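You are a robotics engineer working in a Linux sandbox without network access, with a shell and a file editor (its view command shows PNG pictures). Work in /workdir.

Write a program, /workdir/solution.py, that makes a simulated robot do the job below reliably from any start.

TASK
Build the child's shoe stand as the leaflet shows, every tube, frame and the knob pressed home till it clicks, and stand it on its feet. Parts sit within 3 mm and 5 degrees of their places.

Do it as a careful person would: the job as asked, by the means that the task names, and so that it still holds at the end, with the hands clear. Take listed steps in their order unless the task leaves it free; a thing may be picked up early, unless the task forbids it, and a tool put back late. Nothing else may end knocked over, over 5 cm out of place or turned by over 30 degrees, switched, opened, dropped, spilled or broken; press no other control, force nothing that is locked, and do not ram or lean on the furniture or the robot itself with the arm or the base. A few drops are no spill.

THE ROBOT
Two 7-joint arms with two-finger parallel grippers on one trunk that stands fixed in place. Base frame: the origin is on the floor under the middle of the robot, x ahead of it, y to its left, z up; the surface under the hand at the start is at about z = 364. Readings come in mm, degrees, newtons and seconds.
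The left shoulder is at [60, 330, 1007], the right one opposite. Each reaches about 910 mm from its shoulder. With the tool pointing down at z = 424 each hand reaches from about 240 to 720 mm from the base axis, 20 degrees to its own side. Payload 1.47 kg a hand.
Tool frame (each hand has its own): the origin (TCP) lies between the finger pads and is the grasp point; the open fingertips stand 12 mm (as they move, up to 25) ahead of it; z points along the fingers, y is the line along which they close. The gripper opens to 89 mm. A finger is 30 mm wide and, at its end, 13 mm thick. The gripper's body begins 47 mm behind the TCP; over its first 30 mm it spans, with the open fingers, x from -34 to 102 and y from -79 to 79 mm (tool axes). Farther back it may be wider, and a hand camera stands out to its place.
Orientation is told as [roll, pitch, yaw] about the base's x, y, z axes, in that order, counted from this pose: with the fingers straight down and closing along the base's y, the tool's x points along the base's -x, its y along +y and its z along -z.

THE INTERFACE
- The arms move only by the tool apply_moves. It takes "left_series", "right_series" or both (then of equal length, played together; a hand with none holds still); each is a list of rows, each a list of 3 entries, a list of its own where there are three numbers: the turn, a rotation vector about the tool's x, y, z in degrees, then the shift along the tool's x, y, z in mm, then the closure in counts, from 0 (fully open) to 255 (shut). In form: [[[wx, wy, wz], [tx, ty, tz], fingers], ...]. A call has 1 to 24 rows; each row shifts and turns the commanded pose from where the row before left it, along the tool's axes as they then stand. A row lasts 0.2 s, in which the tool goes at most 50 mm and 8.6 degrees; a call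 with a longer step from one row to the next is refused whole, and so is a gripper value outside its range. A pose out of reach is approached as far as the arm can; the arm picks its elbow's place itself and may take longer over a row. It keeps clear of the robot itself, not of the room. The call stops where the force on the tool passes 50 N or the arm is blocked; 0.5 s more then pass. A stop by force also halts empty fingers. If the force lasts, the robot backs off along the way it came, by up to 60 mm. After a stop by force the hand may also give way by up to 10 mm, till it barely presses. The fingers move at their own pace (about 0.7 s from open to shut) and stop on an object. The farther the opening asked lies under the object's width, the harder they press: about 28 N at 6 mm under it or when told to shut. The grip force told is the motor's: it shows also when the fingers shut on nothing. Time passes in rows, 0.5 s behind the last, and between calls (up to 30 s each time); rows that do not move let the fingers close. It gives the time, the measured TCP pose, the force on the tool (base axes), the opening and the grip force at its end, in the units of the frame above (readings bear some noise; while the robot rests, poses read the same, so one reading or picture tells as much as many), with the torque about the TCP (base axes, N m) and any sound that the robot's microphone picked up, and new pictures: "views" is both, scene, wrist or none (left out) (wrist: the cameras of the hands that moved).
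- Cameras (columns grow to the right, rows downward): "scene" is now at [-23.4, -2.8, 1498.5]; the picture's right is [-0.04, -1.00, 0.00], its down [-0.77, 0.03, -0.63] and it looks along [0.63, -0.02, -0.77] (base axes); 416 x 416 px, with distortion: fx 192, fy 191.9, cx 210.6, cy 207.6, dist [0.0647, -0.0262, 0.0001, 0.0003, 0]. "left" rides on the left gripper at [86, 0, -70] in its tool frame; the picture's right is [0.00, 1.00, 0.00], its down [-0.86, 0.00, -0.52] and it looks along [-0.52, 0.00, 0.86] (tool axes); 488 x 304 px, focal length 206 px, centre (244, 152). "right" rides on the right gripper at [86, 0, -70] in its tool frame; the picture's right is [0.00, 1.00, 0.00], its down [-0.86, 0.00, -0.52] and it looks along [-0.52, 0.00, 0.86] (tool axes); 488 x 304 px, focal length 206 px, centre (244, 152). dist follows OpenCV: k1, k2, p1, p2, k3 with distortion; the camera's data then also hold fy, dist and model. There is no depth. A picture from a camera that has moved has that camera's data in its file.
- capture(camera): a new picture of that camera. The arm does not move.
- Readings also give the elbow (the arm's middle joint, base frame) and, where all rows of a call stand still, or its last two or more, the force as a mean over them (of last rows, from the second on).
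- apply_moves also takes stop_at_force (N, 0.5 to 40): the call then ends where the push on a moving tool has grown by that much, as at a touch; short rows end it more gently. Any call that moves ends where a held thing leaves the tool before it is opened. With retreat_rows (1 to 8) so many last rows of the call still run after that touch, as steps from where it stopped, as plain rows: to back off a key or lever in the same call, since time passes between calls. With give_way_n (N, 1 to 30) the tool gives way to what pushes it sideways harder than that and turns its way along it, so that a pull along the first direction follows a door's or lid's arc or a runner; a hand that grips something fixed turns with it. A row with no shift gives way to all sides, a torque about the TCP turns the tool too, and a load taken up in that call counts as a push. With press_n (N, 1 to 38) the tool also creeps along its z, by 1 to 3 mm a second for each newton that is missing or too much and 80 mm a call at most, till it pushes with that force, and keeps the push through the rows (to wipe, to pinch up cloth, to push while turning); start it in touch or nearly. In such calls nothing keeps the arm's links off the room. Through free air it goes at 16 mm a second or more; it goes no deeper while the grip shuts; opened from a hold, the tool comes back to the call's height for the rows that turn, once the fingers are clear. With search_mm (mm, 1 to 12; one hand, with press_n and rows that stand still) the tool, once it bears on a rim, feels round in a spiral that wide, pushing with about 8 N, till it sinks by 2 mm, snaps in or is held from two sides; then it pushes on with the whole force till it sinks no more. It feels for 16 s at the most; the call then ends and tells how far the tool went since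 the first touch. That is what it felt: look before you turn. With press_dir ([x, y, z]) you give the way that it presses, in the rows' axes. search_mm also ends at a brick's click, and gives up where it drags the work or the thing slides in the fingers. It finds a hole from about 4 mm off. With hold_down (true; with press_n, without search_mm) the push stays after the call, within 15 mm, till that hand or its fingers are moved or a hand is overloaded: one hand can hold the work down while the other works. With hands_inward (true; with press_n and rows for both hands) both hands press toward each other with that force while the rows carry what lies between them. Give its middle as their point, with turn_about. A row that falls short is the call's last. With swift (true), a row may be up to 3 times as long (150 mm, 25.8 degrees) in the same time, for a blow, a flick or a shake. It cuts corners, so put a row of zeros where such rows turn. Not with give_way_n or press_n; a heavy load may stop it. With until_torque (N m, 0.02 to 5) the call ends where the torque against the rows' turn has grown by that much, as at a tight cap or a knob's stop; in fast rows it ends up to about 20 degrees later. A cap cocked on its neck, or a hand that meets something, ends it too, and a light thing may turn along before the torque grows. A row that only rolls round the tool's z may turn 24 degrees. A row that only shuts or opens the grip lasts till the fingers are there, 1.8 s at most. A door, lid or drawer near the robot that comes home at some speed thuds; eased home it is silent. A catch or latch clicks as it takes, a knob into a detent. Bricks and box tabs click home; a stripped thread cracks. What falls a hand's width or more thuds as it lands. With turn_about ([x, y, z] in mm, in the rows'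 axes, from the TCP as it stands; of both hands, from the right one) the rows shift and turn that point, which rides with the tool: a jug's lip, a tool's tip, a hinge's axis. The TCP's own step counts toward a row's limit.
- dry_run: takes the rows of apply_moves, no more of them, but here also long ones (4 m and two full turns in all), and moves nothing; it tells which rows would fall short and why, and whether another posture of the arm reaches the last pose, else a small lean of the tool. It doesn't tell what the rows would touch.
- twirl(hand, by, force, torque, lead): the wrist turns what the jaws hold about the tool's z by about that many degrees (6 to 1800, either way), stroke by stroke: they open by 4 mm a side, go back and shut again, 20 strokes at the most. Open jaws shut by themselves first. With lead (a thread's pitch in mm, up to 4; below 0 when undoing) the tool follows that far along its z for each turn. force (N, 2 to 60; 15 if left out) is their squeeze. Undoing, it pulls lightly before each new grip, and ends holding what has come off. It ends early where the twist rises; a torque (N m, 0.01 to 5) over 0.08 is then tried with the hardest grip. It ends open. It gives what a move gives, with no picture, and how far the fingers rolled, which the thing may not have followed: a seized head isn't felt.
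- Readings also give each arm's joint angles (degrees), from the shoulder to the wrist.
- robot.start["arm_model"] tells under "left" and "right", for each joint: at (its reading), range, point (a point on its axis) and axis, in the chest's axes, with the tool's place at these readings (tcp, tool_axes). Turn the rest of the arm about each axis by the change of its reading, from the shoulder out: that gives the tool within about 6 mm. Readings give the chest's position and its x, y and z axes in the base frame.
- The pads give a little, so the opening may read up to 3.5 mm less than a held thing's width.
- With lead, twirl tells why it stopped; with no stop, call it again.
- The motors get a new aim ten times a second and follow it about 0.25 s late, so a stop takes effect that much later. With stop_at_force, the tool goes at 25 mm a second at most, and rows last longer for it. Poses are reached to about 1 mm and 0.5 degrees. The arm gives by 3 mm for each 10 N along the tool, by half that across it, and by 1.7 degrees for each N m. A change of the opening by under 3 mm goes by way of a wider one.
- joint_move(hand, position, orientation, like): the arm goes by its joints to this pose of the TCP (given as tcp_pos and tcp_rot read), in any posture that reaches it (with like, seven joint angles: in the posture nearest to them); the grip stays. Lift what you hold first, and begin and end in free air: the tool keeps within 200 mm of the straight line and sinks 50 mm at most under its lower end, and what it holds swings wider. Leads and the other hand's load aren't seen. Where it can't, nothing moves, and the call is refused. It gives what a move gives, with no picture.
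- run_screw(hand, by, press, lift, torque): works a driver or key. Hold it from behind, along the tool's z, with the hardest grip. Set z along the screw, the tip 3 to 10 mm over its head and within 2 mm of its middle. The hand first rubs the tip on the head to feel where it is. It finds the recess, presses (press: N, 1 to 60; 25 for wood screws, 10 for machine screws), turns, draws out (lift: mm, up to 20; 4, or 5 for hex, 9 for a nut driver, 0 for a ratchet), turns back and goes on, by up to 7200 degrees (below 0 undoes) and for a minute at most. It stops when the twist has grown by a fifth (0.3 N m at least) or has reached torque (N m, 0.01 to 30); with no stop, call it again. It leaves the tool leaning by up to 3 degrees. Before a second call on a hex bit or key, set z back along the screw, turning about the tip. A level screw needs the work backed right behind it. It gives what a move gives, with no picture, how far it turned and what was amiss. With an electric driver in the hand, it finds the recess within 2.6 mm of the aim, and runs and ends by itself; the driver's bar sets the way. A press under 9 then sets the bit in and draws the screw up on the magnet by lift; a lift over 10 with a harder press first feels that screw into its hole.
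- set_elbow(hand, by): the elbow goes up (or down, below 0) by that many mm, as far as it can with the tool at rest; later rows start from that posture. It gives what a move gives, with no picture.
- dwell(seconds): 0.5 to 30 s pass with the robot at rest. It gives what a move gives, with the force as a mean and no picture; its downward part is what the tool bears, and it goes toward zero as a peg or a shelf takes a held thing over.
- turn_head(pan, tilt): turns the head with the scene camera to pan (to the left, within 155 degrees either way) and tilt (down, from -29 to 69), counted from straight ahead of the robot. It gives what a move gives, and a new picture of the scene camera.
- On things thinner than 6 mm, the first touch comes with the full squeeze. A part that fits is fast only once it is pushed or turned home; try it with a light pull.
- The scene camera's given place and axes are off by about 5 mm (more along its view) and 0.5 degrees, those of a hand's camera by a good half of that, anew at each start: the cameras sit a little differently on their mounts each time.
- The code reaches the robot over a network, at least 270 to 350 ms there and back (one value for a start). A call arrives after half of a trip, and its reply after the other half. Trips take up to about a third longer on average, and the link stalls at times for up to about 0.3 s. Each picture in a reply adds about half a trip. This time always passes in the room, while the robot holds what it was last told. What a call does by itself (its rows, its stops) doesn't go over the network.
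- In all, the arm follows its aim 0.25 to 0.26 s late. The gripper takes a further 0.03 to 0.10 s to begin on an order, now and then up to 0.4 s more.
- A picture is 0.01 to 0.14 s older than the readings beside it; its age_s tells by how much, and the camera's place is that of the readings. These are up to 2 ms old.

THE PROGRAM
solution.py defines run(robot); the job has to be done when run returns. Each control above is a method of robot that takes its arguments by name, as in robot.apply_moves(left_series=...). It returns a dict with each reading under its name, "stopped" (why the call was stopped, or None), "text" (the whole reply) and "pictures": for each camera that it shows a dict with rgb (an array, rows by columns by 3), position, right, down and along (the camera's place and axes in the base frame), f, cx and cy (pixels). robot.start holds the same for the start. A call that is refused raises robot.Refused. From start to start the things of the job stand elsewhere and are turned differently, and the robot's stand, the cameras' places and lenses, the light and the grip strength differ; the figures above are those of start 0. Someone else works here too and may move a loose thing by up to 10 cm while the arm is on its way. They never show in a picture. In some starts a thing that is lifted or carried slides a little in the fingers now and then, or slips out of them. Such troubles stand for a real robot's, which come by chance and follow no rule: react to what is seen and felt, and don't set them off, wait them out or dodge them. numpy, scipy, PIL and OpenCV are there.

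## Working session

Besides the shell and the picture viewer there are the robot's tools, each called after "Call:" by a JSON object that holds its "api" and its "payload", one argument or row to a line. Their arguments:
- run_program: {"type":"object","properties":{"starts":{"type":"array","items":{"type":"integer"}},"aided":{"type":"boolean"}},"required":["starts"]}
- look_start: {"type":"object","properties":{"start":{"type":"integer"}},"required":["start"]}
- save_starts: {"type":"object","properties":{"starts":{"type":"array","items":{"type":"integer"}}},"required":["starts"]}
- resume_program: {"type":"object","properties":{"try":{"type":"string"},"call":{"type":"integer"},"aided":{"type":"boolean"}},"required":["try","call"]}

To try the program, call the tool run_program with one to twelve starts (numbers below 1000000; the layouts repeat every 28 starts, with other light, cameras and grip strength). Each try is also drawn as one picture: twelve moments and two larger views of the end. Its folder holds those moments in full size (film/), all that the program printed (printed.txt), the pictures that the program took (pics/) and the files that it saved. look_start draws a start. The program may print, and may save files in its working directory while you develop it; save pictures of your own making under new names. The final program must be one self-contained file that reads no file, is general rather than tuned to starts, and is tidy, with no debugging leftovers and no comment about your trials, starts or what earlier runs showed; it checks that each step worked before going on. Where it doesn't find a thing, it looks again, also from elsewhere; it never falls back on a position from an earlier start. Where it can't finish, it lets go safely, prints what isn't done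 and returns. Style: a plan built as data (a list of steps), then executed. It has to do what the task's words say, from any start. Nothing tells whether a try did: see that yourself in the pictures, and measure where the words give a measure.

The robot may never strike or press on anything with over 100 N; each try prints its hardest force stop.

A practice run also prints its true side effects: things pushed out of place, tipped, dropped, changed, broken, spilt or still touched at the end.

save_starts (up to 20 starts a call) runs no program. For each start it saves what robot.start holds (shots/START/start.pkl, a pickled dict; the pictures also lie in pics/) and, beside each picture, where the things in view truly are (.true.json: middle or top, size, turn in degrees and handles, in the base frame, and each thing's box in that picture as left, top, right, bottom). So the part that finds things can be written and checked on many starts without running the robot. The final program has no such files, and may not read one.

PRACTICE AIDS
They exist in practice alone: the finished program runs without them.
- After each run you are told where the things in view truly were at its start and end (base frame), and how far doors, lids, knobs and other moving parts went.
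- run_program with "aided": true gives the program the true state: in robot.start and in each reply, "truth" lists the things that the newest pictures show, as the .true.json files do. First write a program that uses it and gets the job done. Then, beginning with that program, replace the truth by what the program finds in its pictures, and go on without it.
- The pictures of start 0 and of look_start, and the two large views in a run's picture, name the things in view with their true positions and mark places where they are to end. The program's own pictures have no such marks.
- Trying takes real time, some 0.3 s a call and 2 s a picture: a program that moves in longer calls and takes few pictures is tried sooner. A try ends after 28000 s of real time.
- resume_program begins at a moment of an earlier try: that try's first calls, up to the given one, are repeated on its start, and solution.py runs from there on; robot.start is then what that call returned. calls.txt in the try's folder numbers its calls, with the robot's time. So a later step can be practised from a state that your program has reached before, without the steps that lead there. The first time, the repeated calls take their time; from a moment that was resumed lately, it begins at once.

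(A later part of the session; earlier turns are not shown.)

```bash
cd /workdir; wc -l src/*; cat src/g_job.py
```

```text
  125 src/a_core.py
   81 src/b_parts.py
  257 src/c_vision.py
  281 src/d_plan.py
  176 src/e_arm.py
  288 src/f_bench.py
  717 src/g_job.py
 1925 total


# ------------------------------------------------------------------ the job

TUBE_OPENING, LEANING_OPENING, WIDE_OPENING, KNOB_OPENING, RAIL_OPENING = 44.0, 60.0, 86.0, 55.0, 50.0
KNOB_GRIP = 24.0
GOOD_GRASP = 34.0


def tube_for(socket):
    return "handrail" if socket == APEX else "shelf"


class Job:
    def __init__(self, robot):
        self.link = Link(robot)
        self.arms = {name: Arm(self.link, name) for name in SIDE}
        self.bench = Bench()
        self.last_hole = None

    # ---------------------------------------------------------- moving about

    def other(self, arm):
        return self.arms["right" if arm.name == "left" else "left"]

    def way(self, arm, goal):
        bench = self.bench
        boxes = bench.boxes(bench.piece(arm.load.name) if arm.load else ()) + ([bench.table()] if bench.sides else [])
        return find_way(arm.name, arm.aim, goal, arm.balls, boxes)

    def travel(self, arm, goal, **options):
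        """Takes a hand and its load to a pose, after the other hand has made way."""
        self.park(self.other(arm))
        way = self.way(arm, goal)
        if gap(arm.pose, goal)[0] > 60 and ((arm.strained and not arm.load) or not arm.can_follow(*way)):
            log('  unwind', arm.name, arm.reading("joint angles"), arm.strained)  # DEV
            self.park(arm)
            way = self.way(arm, goal)
        arm.go(*way, **options)

    def park(self, arm):
        """Takes a hand aside and unwinds its arm."""
        if gap(arm.pose, arm.rest)[0] > 10:
            try:
                arm.go(*self.way(arm, arm.rest), step=48, angle=8.4)
            except Trouble as error:  # DEV
                log('  park trouble', error, arm.reading("joint angles"))  # DEV
                arm.move(shifted(arm.aim, x=-40, z=max(40, 1180 - arm.aim[2, 3])))  # DEV
                arm.swing(arm.rest)  # DEV
            except Trouble:
                arm.move(shifted(arm.aim, x=-40, z=max(40, 1180 - arm.aim[2, 3])))
                arm.swing(arm.rest)
        if arm.strained or (arm.twist > 20 and not arm.load):
            with contextlib.suppress(Trouble):
                arm.swing(arm.rest)

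    def holder(self, name):
        return next((arm for arm in self.arms.values() if arm.holds and arm.load.name == name), None)

    # ---------------------------------------------------------- looking

    def look(self, arm):
        view = arm.look()
        if arm.holds and arm.load.name in self.bench.poses:
            self.bench.move(arm.load.name, arm.pose @ arm.load.pose)
        return view

    def overview(self, x=375, azimuth=0, tilt=52):
        """A view of the whole table, from the nearer empty hand held high."""
        arm = min(self.arms.values(), key=lambda arm: (arm.load is not None, abs(arm.pose[1, 3])))
        self.travel(arm, tool_at([x, arm.side * 50, 1290], azimuth, tilt), step=48, angle=8.4)
        view = arm.look()
        with contextlib.suppress(Trouble):
            arm.swing(arm.rest)
        return view

    def rough_layout(self, view):
        found = {colour: search(view, colour, self.bench.z)[0] for colour in FRAMES}
        boards = sorted(search(view, "board", self.bench.z, count=2), key=lambda item: -item[1][1, 3])
        found.update(zip(SIDE, boards))
        if len(found) < 5 or min(score for score, _ in found.values()) < 0.06:
            return None
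        return {name: pose for name, (_, pose) in found.items()}

    def survey(self):
        bench = self.bench
        for arm in self.arms.values():
            arm.swing(arm.rest)
        for elsewhere in ((), (450, 10, 50), (420, -10, 60)):
            scene = self.overview(*elsewhere)
            rough = self.rough_layout(scene)
            if rough:
                break
        else:
            raise Trouble("the frames and the boards were not all found")
        bench.poses = dict(rough)
        middle = (rough["left"][:3, 3] + rough["right"][:3, 3]) / 2
        all_views = []
        for arm in sorted(self.arms.values(), key=lambda arm: arm.eye is not scene.eye):
            views = []
            for x, y, distance, azimuth, tilt in ((70, 190, 400, 0, 31), (30, 60, 340, -85, 28),
                                                  (30, 150, 340, 55, 25), (80, 130, 380, -20, 55)):
                self.travel(arm, tool_looking(middle + [x, arm.side * y, 0], distance, arm.side * azimuth, tilt),
                            step=48, angle=8.4)
                views.append(arm.look())
            self.park(arm)
            for name, pose in bench.poses.items():
                if arm.side * (pose[1, 3] - middle[1]) > -100:
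                    fit = bench.spot(views[0], name, pose[:3, 3], 130)
                    bench.poses[name] = fit.pose if fit else pose
            bench.calibrate(views)
            bench.read_stock(views, arm.name)
            all_views += views
        bench.near, bench.far, bench.sides, bench.leaflet = table_limits(
            scene, bench.z, middle[1], [box_corners(item) for item in bench.things()])
        knob = bench.spot_knob(all_views, [bench.poses[board][:3, 3] for board in SIDE], 135, least=1)
        if knob:
            bench.poses["knob"] = knob.pose
        log({k: np.round(six(v)[[0, 1, 2, 5]], 1).tolist() for k, v in bench.poses.items()}, bench.near, bench.far, bench.sides, bench.leaflet)  # DEV

    def places_for(self, name):
        """Where to look for a thing: where it was, where it seems to be from above, then all over the table."""
        bench = self.bench
        last = bench.middle(name, bench.poses[name]) if name in bench.poses else bench.astray.get(name)
        if last is not None:
            yield last
        if name not in TUBE_WIDTH:
            for pose in bench.guesses(self.overview(), name)[:3]:
                yield pose[:3, 3]
        sweep = [np.array([x, y, bench.z]) for y in np.linspace(bench.sides[0] + 130, bench.sides[1] - 130, 5)
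                 for x in (bench.near + 100, bench.far - 120)]
        yield from sorted(sweep, key=lambda place: 0 if last is None else norm(place - last))

    def views_of(self, place, name):
        """Views of a place from up to three sides."""
        arm = next((arm for arm in self.arms.values() if arm.load), self.arms["left" if place[1] > 0 else "right"])
        azimuth = outward(arm.name, place)
        for ahead, aside in ((0, 0), (-70, 110), (-70, -110)):
            target = apply(flat(*place, azimuth), [ahead, arm.side * aside, 0])
            tools = [tool_looking(target, distance, azimuth, tilt) for distance in (290, 350, 420) for tilt in (32, 42, 52, 62)]
            tool = next((tool for tool in tools if spare_reach(arm.name, tool) > 10
                         and room([tool], arm.balls, self.bench.boxes([name]), arm.name) > 25), None)
            if tool is not None:
                self.travel(arm, tool)
                yield self.look(arm)

    def find(self, name):
        """Looks for a thing that is not where it was; returns the views in which it was found."""
        bench = self.bench
        for place in self.places_for(name):
            views = self.views_of(place, name)
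            if name == "knob":
                fit = bench.spot_knob(list(views), [place], 200, least=2)
            elif name in bench.astray:
                fit = bench.spot_slanted(list(views), name, place)
            else:
                fit = next(filter(None, (bench.spot(view, name, place, 220) for view in views)), None)
            log('  find', name, place, *((six(fit.pose), fit.count, fit.share) if fit else [None]))  # DEV
            if fit:
                bench.move(name, fit.pose)
                return [trace.view for trace in fit.traces]
        raise Missing(f"{NAMES[name]} was not found")

    def approach(self, name, choose):
        """Brings a hand to where choose() wants it, looks, and goes on till the thing stays put."""
        bench, sure = self.bench, False
        if name not in bench.poses:
            self.find(name)
        for _ in range(5):
            arm, hover, choice = choose()
            before = bench.poses[name]
            self.travel(arm, hover)
            shown = bench.update(self.look(arm), name)
            if not shown and not sure:
                self.find(name)
            distance, turned = gap(before, bench.poses[name])
            if (shown or sure) and distance < 12 and turned < 5:
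                return arm, choice
            sure = distance < 5 and turned < 2
        raise Trouble(f"{NAMES[name]} did not stay in place")

    def review(self):
        """Checks from above that no frame or board has been moved, and finds those that have."""
        bench, view = self.bench, self.overview()
        for name in [name for name in (*FRAMES, *SIDE) if name not in (*bench.built, *bench.astray)]:
            x, y = bench.poses[name][:2, 3]
            there = search(view, kind(name), bench.z, (x - 12, x + 12, y - 12, y + 12))[0][0]
            best, pose = search(view, kind(name), bench.z, (x - 130, x + 130, y - 130, y + 130))[0]
            log('  review', name, there, best, gap(pose, bench.poses[name])[0])  # DEV
            if best > 1.3 * there:
                if name in SIDE and abs(wrap(yaw_of(pose) - yaw_of(bench.poses[name]))) > 90:
                    pose = pose @ flat(0, 0, 0, 180)
                bench.poses[name] = pose
                self.find(name)

    # ---------------------------------------------------------- taking and pressing home

    def take(self, arm, tool, name, width, pose):
        """Comes straight down on a part that lies at this pose, and grips it."""
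        arm.raise_elbow()
        high = arm.pose[2, 3] - tool[2, 3]
        arm.settle(shifted(tool, z=high), within=1.0)
        if arm.press(high, 4, step=5) and arm.pose[2, 3] - tool[2, 3] > (4 if name in FRAMES else 9):
            arm.go(shifted(arm.aim, z=50))
            raise NoHold(f"something was in the way of the {arm.name} hand")
        opening = opening_at(arm.closure)
        arm.grip(SHUT)
        arm.load = Load(name, width, inv(arm.pose) @ pose, opening)
        log('  took', name, arm.opening, six(inv(tool) @ arm.pose))  # DEV
        if not arm.holds:
            arm.release(60)
            raise NoHold(f"the {arm.name} hand did not get hold of {NAMES[name]}")
        arm.load.pose[1, 3] -= (inv(arm.pose) @ tool)[1, 3]

    def press_home(self, arm, home, clear, forces, feel):
        """Lowers the load, from so far over its home, till it clicks. Returns whether it did."""
        tool, heard = home @ inv(arm.load.pose), self.link.snaps()

        def high():
            return arm.pose[2, 3] - tool[2, 3]

        def ended():
            return self.link.snaps() > heard or not arm.holds or high() < -7

        def press(force):
            arm.press(high() + 4 + force, force)
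            log('  press', force, arm.pose[:3, 3] - tool[:3, 3], arm.force, arm.opening, self.link.snaps() - heard)  # DEV

        arm.settle(shifted(tool, z=clear))
        for force in forces:
            press(force)
            on_rim = not ended() and high() > 4
            if on_rim and feel:
                on_rim = not arm.feel_round() or high() > 4
                log('  search', arm.pose[:3, 3] - tool[:3, 3], arm.force, self.link.snaps() - heard)  # DEV
            if on_rim or ended():
                break
        else:                                   # it is in, but has slid in the fingers: a new grip sets that right
            arm.grip(closure_for(arm.load.width + 10))
            arm.move(shifted(tool, z=max(high(), 3)), step=5)
            arm.grip(SHUT)
            log('  regrip', arm.opening)  # DEV
            if not ended():
                press(forces[-1])
        if self.link.snaps() > heard:
            return True
        missed = high() < -7
        arm.go(shifted(arm.pose, z=clear + 5 - high()), step=15)
        if missed:
            raise Trouble(f"{NAMES[arm.load.name]} went past its place")
        return False

    # ---------------------------------------------------------- frames

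    def plan_frame(self, colour, goal):
        """A hand, a grasp and a way for a frame: to its goal, or else to where it can be gripped better."""
        bench = self.bench
        start, boxes = bench.poses[colour], bench.boxes([colour])
        for worst in (GOOD_GRASP, np.inf):
            plan = plan_carry(colour, start, goal, boxes, worst)
            if plan:
                return plan, goal
            for place in itertools.islice(bench.free_places(colour, start), 60):
                plan = plan_carry(colour, place, goal, boxes, worst - 2) and plan_carry(colour, start, place, boxes)
                if plan:
                    return plan, place
        raise Trouble(f"no way was found for {NAMES[colour]}")

    def see_load(self, arm):
        """Corrects how a frame lies in the fingers; returns the view."""
        view, name = arm.look(), arm.load.name
        fit = self.bench.fit([view], name, arm.pose @ arm.load.pose, FREE)
        if not fit.good(90, 0.7):
            slides = [rigid(turn([0, angle, 0]), [x, 0, 0]) for angle in range(-25, 26, 5) for x in (-10, 0, 10)]
            fit = max([fit] + [self.bench.fit([view], name, arm.pose @ slide @ arm.load.pose, FREE) for slide in slides],
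                      key=lambda fit: fit.count * fit.share)
        log('  in hand', six(inv(arm.pose) @ fit.pose @ inv(arm.load.pose)), fit.count, fit.share, arm.opening)  # DEV
        if not arm.holds or not fit.good(60, 0.5):
            raise Trouble(f"{NAMES[name]} is not as it should be in the fingers")
        arm.load.pose = inv(arm.pose) @ fit.pose
        self.bench.move(name, fit.pose)
        return view

    def carry_frame(self, colour, goal):
        """Takes a frame to just over its goal, laying it down on the way if need be."""
        bench = self.bench

        def choose():
            (hand, grasp, way), end = self.plan_frame(colour, goal)
            log('  plan', hand, grasp[:3, 3], heading(grasp[:3, 1]) + 90, np.degrees(np.arccos(-grasp[2, 2])), len(way), six(end))  # DEV
            self.arms[hand].closure = closure_for(BAR_OPENING)
            return self.arms[hand], shifted(bench.poses[colour], z=45) @ grasp, (grasp, way, end)

        for _ in range(3):
            arm, (grasp, way, end) = self.approach(colour, choose)
            pose = bench.poses[colour]
            self.take(arm, pose @ grasp, colour, BAR, pose)
            way = [shifted(pose, z=way[1][2, 3] - way[0][2, 3])] + way[2:]
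            arm.go(way[0] @ inv(arm.load.pose), step=20)
            self.see_load(arm)
            arm.go(*[step @ inv(arm.load.pose) for step in between(way, 30, 7)], step=50, angle=8)
            if end is goal:
                return arm
            self.lay_down(arm, end)
        raise Trouble(f"{NAMES[colour]} could not be brought to its place")
< truncated lines 314-435 >
...e = closure_for(opening)
        taker.go(tool @ flat(0, 0, -70, 0))
        taker.go(tool, step=10)
        taker.settle(tool)
        taker.grip(SHUT)
        off = (inv(taker.pose) @ giver.pose @ held @ grasp)[:3, 3] * [1, 0, 1]
        taker.load = Load(load.name, load.width, shifted(inv(grasp), *off), TUBE_OPENING)
        log('  handover', taker.opening, giver.opening, six(inv(tool) @ taker.pose), taker.force, giver.reading("joint angles"), taker.reading("joint angles"))  # DEV
        if not taker.holds:
            taker.release(70, straight_up=False)
            raise NoHold(f"the {taker.name} hand did not get hold of {NAMES[load.name]}")
        giver.release(70, straight_up=False)
        bench.poses.pop(load.name, None)
        return taker

    def set_straight(self, arm, colour, socket):
        """Passes a tube that may have slid or turned to the other hand, and feels on the table how far it stands out."""
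        bench = self.bench
        arm = self.hand_over(arm, arm.load.pose @ END_OVER_END @ flat(0, 0, -10, 0), WIDE_OPENING, bench.over(colour, socket))
        load = arm.load
        place = self.free_place(arm, self.spun(arm, flat(bench.near + 120, arm.side * 300, bench.z, 0)))
        if place is not None:
            self.travel(arm, shifted(place, z=45) @ inv(load.pose))
            if not arm.press(75, 3):
                raise Trouble(f"the end of {NAMES[load.name]} was not felt")
            log('  gauge', (arm.pose @ load.pose)[2, 3] - bench.z, arm.force, six(place))  # DEV
            load.pose = load.pose @ flat(0, 0, bench.z - (arm.pose @ load.pose)[2, 3], 0)
            arm.go(shifted(arm.aim, z=30), step=15)
        return arm

    def take_tube(self, colour, socket):
        """Takes a new tube; or one that was lost, which may have dropped into its hole or its socket."""
        bench, name = self.bench, tube_for(socket)
        if name not in bench.astray:
            return self.draw_tube(colour, socket, [(board, place) for board in SIDE
                                                   for place, there in bench.stock[board].items() if there == name])
        if name not in bench.poses:
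            for place, opening in ((self.last_hole, TUBE_OPENING), ((colour, socket), LEANING_OPENING)):
                with contextlib.suppress(NoHold):
                    return self.draw_tube(colour, socket, [place], opening)
        arm = self.pick_up_tube(name)
        return self.hand_over(arm, arm.load.pose, LEANING_OPENING, bench.over(colour, socket))

    def spun(self, arm, pose):
        """An upright pose of the load, spun about its axis so that the hand has reach and room."""
        load, boxes = arm.load, self.bench.boxes([arm.load.name])
        spin = -facing(arm.name, pose @ inv(load.pose))
        return max((pose @ flat(0, 0, 0, spin + turned) for turned in (0, 15, -15, 30, -30)),
                   key=lambda pose: min(4, spare_reach(arm.name, pose @ inv(load.pose)),
                                        room([pose @ inv(load.pose)], hand_balls(load.opening), boxes, arm.name)))

    def fit_upright(self, arm, colour, home, clear, swivels):
        """Presses a held tube or the knob home at a place on a frame, and lets go.

        The swivels are guesses, tried in turn, at how far it has turned between the pads.
        """
        load, as_taken = arm.load, arm.load.pose

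        def aim():
            return self.spun(arm, self.bench.poses[colour] @ home)

        for attempt, swivel in enumerate(swivels):
            load.pose = rigid(turn([0, swivel, 0])) @ as_taken
            self.approach(colour, lambda: (arm, shifted(aim(), z=clear + 25) @ inv(load.pose), None))
            if self.press_home(arm, aim(), clear, (10, 20), feel=attempt > 0):
                return arm.release(45, straight_up=lean_of(arm.aim) > 115)
        load.pose = as_taken
        raise Trouble(f"{NAMES[load.name]} did not click home")

    def fit_tube(self, colour, socket):
        bench, name = self.bench, tube_for(socket)
        arm = self.holder(name)
        arm = self.set_straight(arm, colour, socket) if arm else self.take_tube(colour, socket)
        self.fit_upright(arm, colour, inv(bench.poses[colour]) @ bench.seat(colour, socket), 22, (0, 0))
        bench.filled[colour].add(socket)
        del bench.astray[name]

    # ---------------------------------------------------------- the knob

    def take_knob(self, home):
        bench = self.bench
        if "knob" in bench.astray:      # it may have dropped onto its peg
            bench.poses.setdefault("knob", shifted(bench.poses["red"] @ home, z=2))

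        def attitudes(hand, pose, cap):
            if lean_of(pose) > 45:      # tilting the hand outward will set it upright
                return [(heading(pose[:3, 2]), tilt) for tilt in (0, 10, 20)]
            least = least_tilt(hand, [apply(bench.poses["red"] @ home, [0, 0, KNOB_GRIP + 45]), cap], tilts=range(20, 60, 5))
            return [(outward(hand, cap) + turned, tilt) for turned in range(-90, 91, 30) for tilt in range(least or 60, 60, 5)]

        def grasp():
            pose = bench.poses["knob"]
            cap = apply(pose, [0, 0, KNOB_GRIP])
            choices = [(tilt + 0.1 * abs(wrap(azimuth - outward(hand, cap))) + 0.02 * abs(cap[1] - SHOULDER[hand][1]),
                        hand, tool_at(cap, azimuth, tilt) @ rigid(None, [0, 0, -14]))
                       for hand in SIDE for azimuth, tilt in attitudes(hand, pose, cap)]
            for _, hand, tool in sorted(choices, key=lambda item: item[0]):
                if spare_reach(hand, tool) > 10 and room([tool, shifted(tool, z=35), shifted(tool, z=70)],
                                                         hand_balls(KNOB_OPENING), bench.boxes(["knob"]), hand) > 1:
                    self.arms[hand].closure = closure_for(KNOB_OPENING)
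                    return self.arms[hand], shifted(tool, z=55), inv(pose) @ tool
            raise Trouble("the knob is out of reach")

        arm, tool = self.approach("knob", grasp)
        pose = bench.poses["knob"]
        self.take(arm, pose @ tool, "knob", KNOB_WIDTH, pose)
        arm.go(shifted(arm.aim, z=50), step=20)
        return arm

    def fit_knob(self):
        bench = self.bench
        home = flat(*SOCKETS[APEX], BOSS_HEIGHT["red"], 0)
        self.fit_upright(self.take_knob(home), "red", home, 18, (0, 0, 4, -4, 8, -8))
        bench.poses["knob"] = bench.poses["red"] @ home
        bench.add_built("knob")

    # ---------------------------------------------------------- raising the stand

    def plan_raising(self):
        """The hand, its pose in front of the handrail, and its grasp in the blue frame's axes."""
        bench = self.bench
        base = bench.poses["blue"]
        way = raising_way(base, bench.standing_place())
        choices = []
        for hand, height, turned, tilt in itertools.product(SIDE, (190, 115), (0, 10, 20, 30, 40), (85, 95, 105, 112, 120)):
            grasp = tool_at([*SOCKETS[APEX], height], 180 - SIDE[hand] * turned, tilt)
            spare = min(spare_reach(hand, way[-1] @ grasp), 45)
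            if spare > 5:
                choices.append((0.4 * turned + 0.2 * abs(tilt - 100) + 25 * (height < 150) - 0.4 * spare, hand, grasp))
        for _, hand, grasp in sorted(choices, key=lambda item: item[0])[:40]:
            arm, ready = self.arms[hand], base @ grasp @ rigid(None, [0, 0, -70])
            approach = find_way(hand, arm.aim, ready, hand_balls(RAIL_OPENING), bench.boxes())
            if arm.can_follow(*approach, *[pose @ grasp for pose in way[::2]]):
                log('  raise', hand, grasp[:3, 3], heading(grasp[:3, 1]) + 90, np.degrees(np.arccos(-grasp[2, 2])))  # DEV
                return arm, ready, grasp
        raise Trouble("no hand can raise the stand")

    def see_stand(self):
        """Finds from above how the stand rests; returns whether it is on its feet."""
        bench, view = self.bench, self.overview()
        middle = apply(bench.poses["blue"], [0, 0, STAND_LENGTH / 2])
        attitudes = [flat(0, 0, 0, 0), rigid(turn([0, -90, 0]), [STAND_LENGTH / 2, 0, -FOOT])]
        points = frame_balls("blue")[:, :3]

        def score(poses):
            return sum(np.minimum(view.sample(view.map(colour), view.project(
                (poses[:, None, :3, :3] @ (points + [0, 0, LEVEL[colour]])[None, :, :, None])[..., 0]
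                + poses[:, None, :3, 3])), 0.4).mean(1) for colour in ("blue", "red"))

        along = heading(bench.poses["blue"][:3, 1]) - 90
        turned = np.array([flat(0, 0, bench.z, along + yaw) @ attitude for yaw in range(-42, 43, 6) for attitude in attitudes])
        batches = [shifted(turned, x, middle[1] + y) for x in np.arange(bench.near + 40, bench.far + 20, 8)
                   for y in range(-128, 129, 8)]
        poses, scores = np.vstack(batches), np.concatenate([score(batch) for batch in batches])
        log('  stand seen', scores.max(), six(poses[scores.argmax()]))  # DEV
        if scores.max() < 0.35:
            raise Trouble("the stand was not found on its feet or lying as it was built")
        bench.move("blue", poses[scores.argmax()])
        return lean_of(bench.poses["blue"]) > 45

    def raise_stand(self):
        bench = self.bench
        if self.see_stand():
            return
        self.find("red")
        for arm in self.arms.values():
            self.park(arm)
        arm, ready, grasp = self.plan_raising()
        arm.closure = closure_for(RAIL_OPENING)
        self.travel(arm, ready)
        base = bench.poses["blue"]
        if arm.move(base @ grasp, step=5, stop_at_force=4):
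            arm.go(ready)
            raise Trouble("something was in the way of the hand at the handrail")
        arm.grip(SHUT)
        arm.load = Load("red", TUBE_WIDTH["handrail"], inv(arm.pose) @ bench.poses["red"], RAIL_OPENING + 4)
        if not arm.holds:
            raise Trouble("the hand did not get hold of the handrail")
        way = [pose @ flat(0, 0, LEVEL["red"], 0) for pose in raising_way(base, bench.standing_place())]
        arm.go(*[pose @ inv(arm.load.pose) for pose in way[1:]], step=30, angle=5.1, stop_at_force=15)
        for _ in range(3):
            self.see_load(arm)
            if gap(bench.poses["red"], way[-1])[1] < 2.5:
                break
            arm.move(way[-1] @ inv(arm.load.pose), step=15, angle=3)
        arm.press(STAND_LIFT + 20, 3)
        log('  down', six(inv(way[-1]) @ arm.pose @ arm.load.pose), arm.force)  # DEV
        bench.move("red", shifted(way[-1], z=-STAND_LIFT))
        arm.release(80, straight_up=False)
        if not self.see_stand():
            raise Trouble("the stand is not on its feet")

    # ---------------------------------------------------------- trouble

    def free_place(self, arm, close_to):
        """The nearest free place on the table where the hand could set its load down, or None."""
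        load, boxes = arm.load, self.bench.boxes([arm.load.name])
        for place in self.bench.free_places(load.name, close_to):
            tools = [shifted(place, z=z) @ inv(load.pose) for z in (0, 30, 60)]
            if spare_reach(arm.name, tools[0]) > 5 and room(tools, hand_balls(load.opening), boxes, arm.name) > 8 \
                    and room(tools, hand_balls(load.opening), [self.bench.table()], arm.name) > -8:
                return place
        return None

    def put_down(self, arm):
        """Brings a load down on the table, on a free place if it can get to one, and lets go."""
        bench, load = self.bench, arm.load
        place = None if load.name in bench.built else self.free_place(arm, arm.pose @ load.pose)
        if place is not None:
            with contextlib.suppress(Trouble):
                self.travel(arm, shifted(place, z=FRAME_HOVER) @ inv(load.pose))
        for _ in range(4):
            if not arm.holds or arm.press(100, 3, step=4):
                break
        if not arm.holds:
            raise Trouble(f"{NAMES[load.name]} slipped from the fingers")
        pose = arm.pose @ load.pose
        bench.move(load.name, pose if load.name in bench.built else bench.resting(load.name, pose))
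        arm.release(70, straight_up=load.name not in bench.built)

    def note_loss(self, arm):
        bench, name = self.bench, arm.load.name
        if name not in bench.built:
            place = np.array([*(arm.pose @ arm.load.pose)[:2, 3], bench.z])
            bench.astray[name] = (place + bench.astray.get(name, place)) / 2
            bench.poses.pop(name, None)
        arm.release(60, straight_up=name not in bench.built)

    def recover(self, keep):
        """Takes the hands away; a well held tube may be kept for another attempt."""
        for arm in self.arms.values():
            if arm.load:  # DEV
                log('  recover', arm.load.name, arm.opening, six(arm.pose))  # DEV
                arm.look()  # DEV
            if arm.holds and not (keep and arm.load.name not in self.bench.poses):
                with contextlib.suppress(Trouble):
                    self.put_down(arm)
            if arm.load and not arm.holds:
                self.note_loss(arm)
            self.park(arm)


SOCKET_NAMES = ("a lower shelf tube", "the other lower shelf tube", "an upper shelf tube",
                "the other upper shelf tube", "a handrail tube")


def tube_steps(colour, order):
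    return [(f"press {SOCKET_NAMES[i]} into {NAMES[colour]}", Job.fit_tube, (colour, socket))
            for i, socket in enumerate(order)]


PLAN = [
    ("find the parts", Job.survey, ()),
    ("lay the blue frame in front", Job.lay_base, ()),
    *tube_steps("blue", (0, 1, 2, 3, APEX)),
    ("press the white frame on", Job.fit_frame, ("white",)),
    *tube_steps("white", (1, 0, 3, 2, APEX)),
    ("press the red frame on", Job.fit_frame, ("red",)),
    ("press the knob on", Job.fit_knob, ()),
    ("stand it on its feet", Job.raise_stand, ()),
]
ATTEMPTS = 5


def carry_out(job, action, arguments):
    """Does one step, again if need be. Returns what went wrong in the end, or None."""
    trouble = None
    for attempt in range(ATTEMPTS):
        try:
            action(job, *arguments)
            return None
        except Trouble as error:
            trouble = error
            log('TROUBLE', job.link.robot.n, error)  # DEV
        last = attempt == ATTEMPTS - 1 or isinstance(trouble, Missing)
        with contextlib.suppress(Trouble):
            job.recover(keep=not last)
        if last:
            break
    return trouble


def run(robot):
    job = Job(robot)
    for number, (text, action, arguments) in enumerate(PLAN):
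        if dev_step(job, number, text): continue  # DEV
        trouble = carry_out(job, action, arguments)
        if trouble:
            print(f"Stopped: {trouble}. Not done: " + "; ".join(step[0] for step in PLAN[number:]) + ".")
            return
    print("The shoe stand is built and stands on its feet.")
```

```bash
cd /workdir; sed -n 310,440p src/g_job.py
```

```text
        arm.raise_elbow()
        self.see_load(arm)
        arm.go(shifted(pose, z=10) @ inv(arm.load.pose))
        arm.press(16, 3)
        self.bench.poses[colour] = pose
        arm.release(70)
        if not self.bench.update(arm.look(), colour):
            self.find(colour)

    def lay_base(self):
        bench = self.bench
        site = bench.choose_site()
        self.lay_down(self.carry_frame("blue", site), site)
        if gap(bench.poses["blue"], site)[0] > 20:
            raise Trouble("the blue frame is not where it should lie")
        bench.add_built("blue")

    def fit_frame(self, colour):
        bench, below = self.bench, self.bench.built[-1]
        self.review()
        arm = self.carry_frame(colour, shifted(bench.poses["blue"], z=LEVEL[colour]))

        def home():
            return shifted(bench.poses["blue"], z=LEVEL[colour])

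        for attempt in range(5):
            if not bench.update(self.see_load(arm), below):
                self.find(below)
            if gap(home(), shifted(arm.pose @ arm.load.pose, z=-FRAME_HOVER))[0] > 12:
                self.travel(arm, shifted(home(), z=FRAME_HOVER) @ inv(arm.load.pose))
            elif self.press_home(arm, home(), 17, (5, 10, 18), feel=attempt > 0):
                break
        else:
            raise Trouble(f"{NAMES[colour]} did not click home")
        bench.poses[colour] = home()
        bench.add_built(colour)
        arm.release(70)
        bench.update(arm.look(), colour)

    # ---------------------------------------------------------- tubes

    def choose_tube(self, colour, socket, places, opening):
        """(hand, place, tool in the tube's axes) for the handiest of the tubes that stand at these places."""
        bench, choices = self.bench, []
        for hand, place, turned in itertools.product(SIDE, places, (0, 30, -30, 60, -60)):
            seat, owner = bench.seat(*place), place[0]
            top = apply(seat, [0, 0, TUBE_GRIP])
            azimuth = yaw_of(seat) + 180 * (abs(wrap(yaw_of(seat) - outward(hand, top))) > 90) + turned
            tilts = least_tilt(hand, [bench.over(colour, socket)]), least_tilt(hand, [top, top + [0, 0, 50]], azimuth)
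            if all(tilts):
                cost = max(tilts) + 0.3 * abs(turned) + 0.02 * SIDE.get(owner, -SIDE[hand]) * top[1] \
                    + 25 * (hand != owner) + 22 * ((owner == "left") != (colour == "blue"))
                choices.append((cost, hand, place, tool_at(top, azimuth, max(tilts))))
        for _, hand, place, tool in sorted(choices, key=lambda item: item[0]):
            if room([tool, shifted(tool, z=25), shifted(tool, z=50)], hand_balls(opening), bench.boxes(), hand) > 1:
                return hand, place, inv(bench.seat(*place)) @ tool
        raise NoHold("no tube is left within reach")

    def draw_tube(self, colour, socket, places, opening=TUBE_OPENING):
        """Draws a tube for a socket from one of these places; returns the hand that holds it."""
        bench, name = self.bench, tube_for(socket)
        hand, place, tool = self.choose_tube(colour, socket, places, opening)
        arm, owner = self.arms[hand], place[0]
        arm.closure = closure_for(opening)
        self.approach(owner, lambda: (arm, shifted(bench.seat(*place) @ tool, z=50), None))
        pose = bench.seat(*place)
        if owner in SIDE and bench.stock[owner].pop(place[1], None):
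            self.last_hole, bench.astray[name] = place, pose[:3, 3]
        self.take(arm, pose @ tool, name, TUBE_WIDTH[name], pose)
        arm.go(shifted(arm.aim, z=50), step=15)
        return arm

    def make_room(self, name):
        """Lays a loose frame elsewhere, if that lets a hand get at a lying tube."""
        bench = self.bench
        for colour in (colour for colour in FRAMES if colour in bench.poses and colour not in bench.built):
            start, boxes = bench.poses[colour], bench.boxes([colour])
            if plan_pickup(name, bench.poses[name], bench.z, bench.boxes([name, colour])):
                away = (place for place in bench.free_places(colour, start)
                        if room([place], frame_balls(colour), bench.boxes_of(name)) > 30)
                for place in itertools.islice(away, 60):
                    if plan_carry(colour, start, place, boxes):
                        return self.lay_down(self.carry_frame(colour, place), place)
        raise Trouble(f"{NAMES[name]} lies where no hand can take it")

    def pick_up_tube(self, name):
        """Takes a tube that lies about; returns the hand that holds it."""
        bench, views = self.bench, self.find(name)
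        for _ in range(4):
            plan = plan_pickup(name, bench.poses[name], bench.z, bench.boxes([name]))
            if not plan:
                self.make_room(name)
                views = self.find(name)
                continue
            hand, before, grasp, opening = plan
            arm = self.arms[hand]
            arm.closure = closure_for(opening)
            self.travel(arm, shifted(lying_grasp(before, bench.z, *grasp)[0], z=60))
            views.append(arm.look())
            pose = bench.fit(views, name, before, FREE).pose
            pose = bench.poses[name] = flat(*pose[:3, 3], heading(pose[:3, 2])) @ rigid(turn([0, lean_of(pose), 0]))
            log('  pickup', hand, grasp, opening, tube_truth(self, name, before), tube_truth(self, name, pose))  # DEV
            if norm(bench.middle(name, pose) - bench.middle(name, before)) < 8:
                tool, pinched = lying_grasp(pose, bench.z, *grasp)
                self.take(arm, tool, name, TUBE_WIDTH[name], pinched)
                arm.go(shifted(arm.aim, z=60), step=15)
                return arm
        raise Trouble(f"{NAMES[name]} did not stay in place")

    def hand_over(self, giver, held, opening, over):
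        """Passes a tube, by its free upper end, to the other hand, which is to take it over this place."""
        bench, load, taker = self.bench, giver.load, self.other(giver)
        held = held @ flat(0, 0, 0, heading(inv(held)[:3, 1]) - 90)     # its y along the line of the pads
        offer, grasp = plan_handover(giver.name, taker.name, held, least_tilt(taker.name, [over]) or 55,
                                     np.array([590, 0, bench.z + 430]))
        self.travel(giver, offer)
        tool = giver.pose @ held @ grasp
        taker.closure = closure_for(opening)
        taker.go(tool @ flat(0, 0, -70, 0))
        taker.go(tool, step=10)
        taker.settle(tool)
        taker.grip(SHUT)
        off = (inv(taker.pose) @ giver.pose @ held @ grasp)[:3, 3] * [1, 0, 1]
        taker.load = Load(load.name, load.width, shifted(inv(grasp), *off), TUBE_OPENING)
        log('  handover', taker.opening, giver.opening, six(inv(tool) @ taker.pose), taker.force, giver.reading("joint angles"), taker.reading("joint angles"))  # DEV
        if not taker.holds:
            taker.release(70, straight_up=False)
            raise NoHold(f"the {taker.name} hand did not get hold of {NAMES[load.name]}")
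        giver.release(70, straight_up=False)
        bench.poses.pop(load.name, None)
        return taker
```

```bash
cd /workdir; cat src/a_core.py src/b_parts.py src/e_arm.py
```

```text
"""Builds the child's shoe stand and stands it on its feet.

The stand is built lying down, apex toward the robot, between the two parts boards:
blue frame, five tubes, white frame, five tubes, red frame, knob. It is then raised
by its handrail. Lengths are in mm, angles in degrees, poses are 4 x 4 matrices.
"""
import contextlib
import itertools

import cv2
import numpy as np
from scipy.spatial.transform import Rotation


class Trouble(Exception):
    """A step did not work."""


class NoHold(Trouble):
    """A hand did not get what it reached for."""


class Missing(Trouble):
    """A thing is nowhere to be seen."""


# ------------------------------------------------------------------ geometry

def rigid(rotation=None, place=(0, 0, 0)):
    pose = np.eye(4)
    if rotation is not None:
        pose[:3, :3] = rotation
    pose[:3, 3] = place
    return pose


def turn(vector):
    return Rotation.from_rotvec(np.asarray(vector, float), degrees=True).as_matrix()


def turn_of(rotation):
    return Rotation.from_matrix(rotation[:3, :3]).as_rotvec(degrees=True)


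def flat(x, y, z, yaw):
    return rigid(turn([0, 0, yaw]), [x, y, z])


def shifted(pose, x=0.0, y=0.0, z=0.0):
    return rigid(None, [x, y, z]) @ pose


def inv(pose):
    return rigid(pose[:3, :3].T, -pose[:3, :3].T @ pose[:3, 3])


def apply(pose, points):
    return np.asarray(points, float) @ pose[:3, :3].T + pose[:3, 3]


def norm(vector):
    return float(np.linalg.norm(vector))


def unit(vectors):
    return vectors / np.maximum(np.linalg.norm(vectors, axis=-1, keepdims=True), 1e-9)


def across(vectors, axes):
    """The parts of the vectors that are square to the axes."""
    return vectors - (vectors * axes).sum(-1, keepdims=True) * axes


def wrap(angle):
    return (angle + 180) % 360 - 180


def heading(vector):
    return float(np.degrees(np.arctan2(vector[1], vector[0])))


def yaw_of(pose):
    return wrap(heading(pose[:3, 1]) - 90)


def lean_of(pose):
    return float(np.degrees(np.arccos(np.clip(pose[2, 2], -1, 1))))


def gap(a, b):
    """Distance and angle between two poses."""
    return norm(a[:3, 3] - b[:3, 3]), norm(turn_of(inv(a) @ b))


def blend(a, b, share):
    return rigid(a[:3, :3] @ turn(share * turn_of(inv(a) @ b)),
                 a[:3, 3] + share * (b[:3, 3] - a[:3, 3]))


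def between(poses, step, angle):
    """The way through the poses in short steps, without the first pose."""
    way = []
    for a, b in zip(poses, poses[1:]):
        distance, turned = gap(a, b)
        count = max(1, int(np.ceil(max(distance / step, turned / angle))))
        way += [blend(a, b, (i + 1) / count) for i in range(count)]
    return way


def tool_at(place, azimuth, tilt):
    """Fingers tilted from straight down toward the azimuth, the camera on top."""
    a, t = np.radians([azimuth, tilt])
    x = np.array([np.cos(t) * np.cos(a), np.cos(t) * np.sin(a), np.sin(t)])
    z = np.array([np.sin(t) * np.cos(a), np.sin(t) * np.sin(a), -np.cos(t)])
    return rigid(np.array([x, np.cross(z, x), z]).T, place)


TOOL_ZERO = np.diag([-1.0, 1.0, -1.0])
MOUNT = rigid(np.array([[0, 1, 0], [-0.855, 0, -0.5186], [-0.5186, 0, 0.855]]).T, [86, 0, -70])


def tool_looking(target, distance, azimuth, tilt):
    """The tool pose whose camera has the target in the middle of its picture."""
    tool = tool_at([0, 0, 0], azimuth, tilt)
    return shifted(tool, *(np.asarray(target, float) - apply(tool @ MOUNT, [0, 0, distance])))


# ------------------------------------------------------------------ the parts
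# A frame's own axes: x from the feet to the apex, z up from its underside.
# A tube's own axes: z along it from its lower end.

NAMES = {"blue": "the blue frame", "white": "the white frame", "red": "the red frame", "knob": "the knob",
         "left": "the left board", "right": "the right board", "shelf": "a shelf tube", "handrail": "a handrail tube"}
TABLE_GUESS = 740.0
SOCKETS = np.array([[-80, 48], [-80, -48], [35, 48], [35, -48], [110, 0]], float)
APEX = 4
FOOT, KNEE, RAIL, BAR = -125.0, 70.0, 78.0, 11.6
TUBE_LENGTH, SOCKET_DEPTH = 140.0, 12.0
TUBE_WIDTH = {"shelf": 13.0, "handrail": 18.0}
BAR_HEIGHT = {"blue": 13.0, "white": 13.0, "red": 17.5}
BOSS_HEIGHT = {"blue": 20.0, "white": 30.0, "red": 18.0}
LEVEL = {"blue": 0.0, "white": 136.0, "red": 282.0, "knob": 300.0}
BOARD_HEIGHT, HOLE_PITCH, HOLE_ROW, HOLE_FLOOR = 27.0, 47.0, 30.0, 5.0
KNOB_HEIGHT, KNOB_WIDTH = 30.0, 27.5
STAND_LENGTH = 300.0
BARS = [((FOOT, s * RAIL), (KNEE + 2, s * RAIL)) for s in (1, -1)] \
    + [((KNEE, s * RAIL), (110, 0)) for s in (1, -1)] \
    + [((u, -RAIL), (u, RAIL)) for u in (-80, 35)]


def bar(a, b, width, low, high):
    a, b = np.array(a, float), np.array(b, float)
    side = np.array([a[1] - b[1], b[0] - a[0]]) * width / 2 / norm(b - a)
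    return np.array([[*q, z] for z in (low, high) for q in (a + side, b + side, b - side, a - side)])


def drum(middle, radius, low, high, corners=24):
    angles = np.arange(corners) * 2 * np.pi / corners
    return np.array([[middle[0] + radius * np.cos(a), middle[1] + radius * np.sin(a), z]
                     for z in (low, high) for a in angles])


class Shape:
    """Convex pieces: those whose outline is traced, and those that only hide edges."""

    def __init__(self, colour, traced, hiding=(), top=0.0, lying=np.eye(4), blur=1.0):
        self.colour, self.traced, self.hiding, self.top = colour, list(traced), list(hiding), top
        self.pieces = self.traced + self.hiding
        self.lying = lying      # its own axes as it lies on the origin
        self.blur = blur        # by how many pixels its edges may seem off


def frame_shape(colour):
    high, boss = BAR_HEIGHT[colour], BOSS_HEIGHT[colour]
    radii = [12.0] * 4 + [14.5]
    if colour == "white":       # only its top faces stand out from the table
        return Shape(colour, [bar(a, b, BAR, high, high) for a, b in BARS]
                     + [drum(s, r, boss - 0.5, boss - 0.5) for s, r in zip(SOCKETS, radii)],
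                     [drum(s, r - 0.6, 0, boss - 1) for s, r in zip(SOCKETS, radii)], high)
    peg = [drum(SOCKETS[APEX], 4.5, boss, boss + 11)] if colour == "red" else []
    return Shape(colour, [bar(a, b, BAR, 0.5, high) for a, b in BARS]
                 + [drum(s, r, 0.5, boss - 0.5) for s, r in zip(SOCKETS, radii)], peg, high)


SHAPES = {colour: frame_shape(colour) for colour in BAR_HEIGHT}
SHAPES["board"] = Shape("wood", [bar((-119.8, 0), (119.8, 0), 119.6, 0.5, BOARD_HEIGHT - 0.5)],
                        top=BOARD_HEIGHT)
SHAPES["knob"] = Shape("pale", [drum((0, 0), 13.6, KNOB_HEIGHT - 0.4, KNOB_HEIGHT - 0.4, 36)], top=KNOB_HEIGHT)
SHAPES["fallen knob"] = Shape("pale", [drum((0, 0), 9.8, 0, 22), drum((0, 0), 13.6, 22, KNOB_HEIGHT - 0.5)], top=16,
                              lying=rigid(turn([0, 79, 0]), [-KNOB_HEIGHT / 2, 0, 9.6]), blur=1.5)
SHAPES.update({name: Shape(colour, [drum((0, 0), TUBE_WIDTH[name] * share, 0, TUBE_LENGTH, 16)], top=TUBE_WIDTH[name] / 2,
                           lying=rigid(turn([0, 90, 0]), [-TUBE_LENGTH / 2, 0, TUBE_WIDTH[name] / 2]), blur=2.0)
               for name, colour, share in (("shelf", "bright", 0.42), ("handrail", "dark", 0.5))})


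def finger_pieces(opening):
    """The fingers and their links in the tool frame, with some margin."""
    pieces = []
    for side in (1, -1):
        inner = max(opening / 2 - 2, 0)
        tip = 26 - 11 * (opening / 89) ** 2
        for boxes in ([(17, inner, inner + 13, tip), (18, inner, inner + 22, -20)],
                      [(20, inner, inner + 27, -17), (22, inner * 0.6, inner * 0.6 + 62, -52)]):
            pieces.append(np.array([[x, side * y, z] for half, near, far, z in boxes
                                    for x in (half, -half) for y in (near, far)]))
    return pieces


# ------------------------------------------------------------------ the robot

SHUT = 255
LOW_ELBOW = 1100.0


def closure_for(opening):
    return int(np.interp(opening, [0, 36.8, 53.8, 89], [SHUT, 150, 100, 0]))


def opening_at(closure):
    return float(np.interp(closure, [0, 100, 150, SHUT], [89, 53.8, 36.8, 0]))


class Link:
    """Passes calls to the robot and keeps its latest readings and what it heard."""

    def __init__(self, robot):
        self.robot = robot
        self.state = dict(robot.start)
        self.sounds = []

    def call(self, name, **arguments):
        try:
            reply = getattr(self.robot, name)(**arguments)
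        except self.robot.Refused as refusal:
            raise Trouble(f"{name} was refused: {refusal}") from refusal
        self.state.update(reply)
        for line in reply["text"].splitlines():
            if line.startswith("heard"):
                self.sounds.append(line.partition(":")[2].strip())
        return reply

    def snaps(self):
        return sum(sound.count("snap") + sound.count("click") for sound in self.sounds)


class Load:
    """What a hand holds: its width between the pads, its pose in the tool frame, and the opening that frees it."""

    def __init__(self, name, width, pose, opening):
        self.name, self.width, self.pose, self.opening = name, width, pose, opening


class Arm:
    def __init__(self, link, name):
        self.link, self.name, self.side = link, name, SIDE[name]
        self.eye = Eye()
        self.offset = np.zeros(3)       # the camera's data place the tool better than the readings
        self.closure = 0
        self.aim = self.pose
        self.rest = tool_at([470, self.side * 480, 1100], self.side * 20, 20)
        self.load = None

    def reading(self, what):
        return self.link.state[f"{self.name}_{what}"]

    @property
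    def pose(self):
        rotation = Rotation.from_euler("xyz", self.reading("tcp_rot"), degrees=True).as_matrix()
        return rigid(rotation @ TOOL_ZERO, np.array(self.reading("tcp_pos")) + self.offset)

    @property
    def force(self):
        return np.array(self.reading("force"), float)

    @property
    def opening(self):
        return float(self.reading("opening"))

    @property
    def twist(self):
        """How far the arm is wound out of the upright plane through its shoulder."""
        return float(abs(np.array(self.reading("joint angles"))[2::2]).max())

    @property
    def strained(self):
        return self.twist > 130 or (not self.load and self.reading("joint angles")[5] < 0)

    @property
    def holds(self):
        return self.load is not None and -4.5 < self.opening - self.load.width < 4.5

    @property
    def balls(self):
        balls = hand_balls(max(self.opening, opening_at(self.closure)))
        return np.vstack([balls, carried(part_balls(self.load.name), self.load.pose)]) if self.load else balls

    def rows(self, poses):
        steps = [inv(a) @ b for a, b in zip([self.aim] + poses, poses)]
        return [[turn_of(step).round(4).tolist(), step[:3, 3].round(3).tolist(), self.closure] for step in steps]

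    def move(self, *targets, step=40.0, angle=7.5, rest=0, **options):
        """Goes through the poses. Returns why it was stopped, or None."""
        way = between([self.aim, *targets], step, angle)
        way += [way[-1]] * rest
        for first in range(0, len(way), 24):
            part = way[first:first + 24]
            reply = self.link.call("apply_moves", **{f"{self.name}_series": self.rows(part)}, **options)
            self.aim = part[-1]
            if reply["stopped"]:
                self.aim = self.pose
                return str(reply["stopped"])
        return None

    def go(self, *targets, **options):
        """A move through free air."""
        stopped = self.move(*targets, **options)
        self.aim = self.pose
        distance, turned = gap(self.pose, targets[-1])
        if self.load and not self.holds:
            raise Trouble(f"{NAMES[self.load.name]} slipped from the fingers")
        if stopped or distance > 12 or turned > 5:
            raise Trouble(f"the {self.name} arm did not get there ({stopped or 'out of reach'})")

    def settle(self, target, within=0.9):
        """Goes to a pose nearby and works off what is left."""
        for _ in range(3):
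            distance, turned = gap(self.pose, target)
            if distance < within and turned < 0.4:
                break
            self.aim = self.pose
            self.go(target, step=20)

    def raise_elbow(self):
        """Keeps the forearm high over what stands on the table."""
        if self.reading("elbow")[2] < LOW_ELBOW:
            before = self.reading("elbow"), self.pose  # DEV
            with contextlib.suppress(Trouble):
                self.link.call("set_elbow", hand=self.name, by=120)
            log('  elbow', before[0], self.reading("elbow"), gap(before[1], self.pose), self.reading("joint angles"))  # DEV
            self.aim = self.pose

    def press(self, depth, force, step=3):
        """Goes straight down till it meets this force. Returns whether it did."""
        return self.move(shifted(self.aim, z=-depth), step=step, stop_at_force=force) is not None

    def feel_round(self):
        """Feels in a spiral for the hole on whose rim the load bears, and pushes it in. Returns whether it sank."""
        stopped = self.move(self.aim, rest=2, press_n=12, search_mm=7, press_dir=(-self.aim[2, :3]).tolist())
        self.aim = self.pose
        return "it sank" in (stopped or "")

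    def can_follow(self, *targets):
        reply = self.link.call("dry_run", **{f"{self.name}_series": self.rows(list(targets))})
        return "fall short" not in reply["text"]

    def grip(self, closure):
        self.closure = closure
        self.move(self.aim)

    def release(self, rise, straight_up=True):
        """Opens the fingers and takes them up, or back along their own line."""
        self.grip(closure_for(self.load.opening))
        self.load = None
        self.move(shifted(self.aim, z=rise) if straight_up else self.aim @ rigid(None, [0, 0, -rise]), step=25)
        self.aim = self.pose

    def look(self):
        picture = self.link.call("capture", camera=self.name)["pictures"][self.name]
        view = View(picture, self.eye, self.opening)
        change = view.tool[:3, 3] - self.pose[:3, 3]
        if norm(self.offset + change) < 4:
            self.offset = self.offset + change
            self.aim = shifted(self.aim, *change)
        return view

    def swing(self, target):
        """Goes by the joints, into the posture with the elbow up."""
        angles = Rotation.from_matrix(target[:3, :3] @ TOOL_ZERO).as_euler("xyz", degrees=True)
        base = -self.side * outward(self.name, target[:3, 3])
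        self.link.call("joint_move", hand=self.name, position=(target[:3, 3] - self.offset).tolist(),
                       orientation=angles.tolist(), like=[base, 0, 0, 100, 0, 70, 0])
        self.aim = self.pose
```

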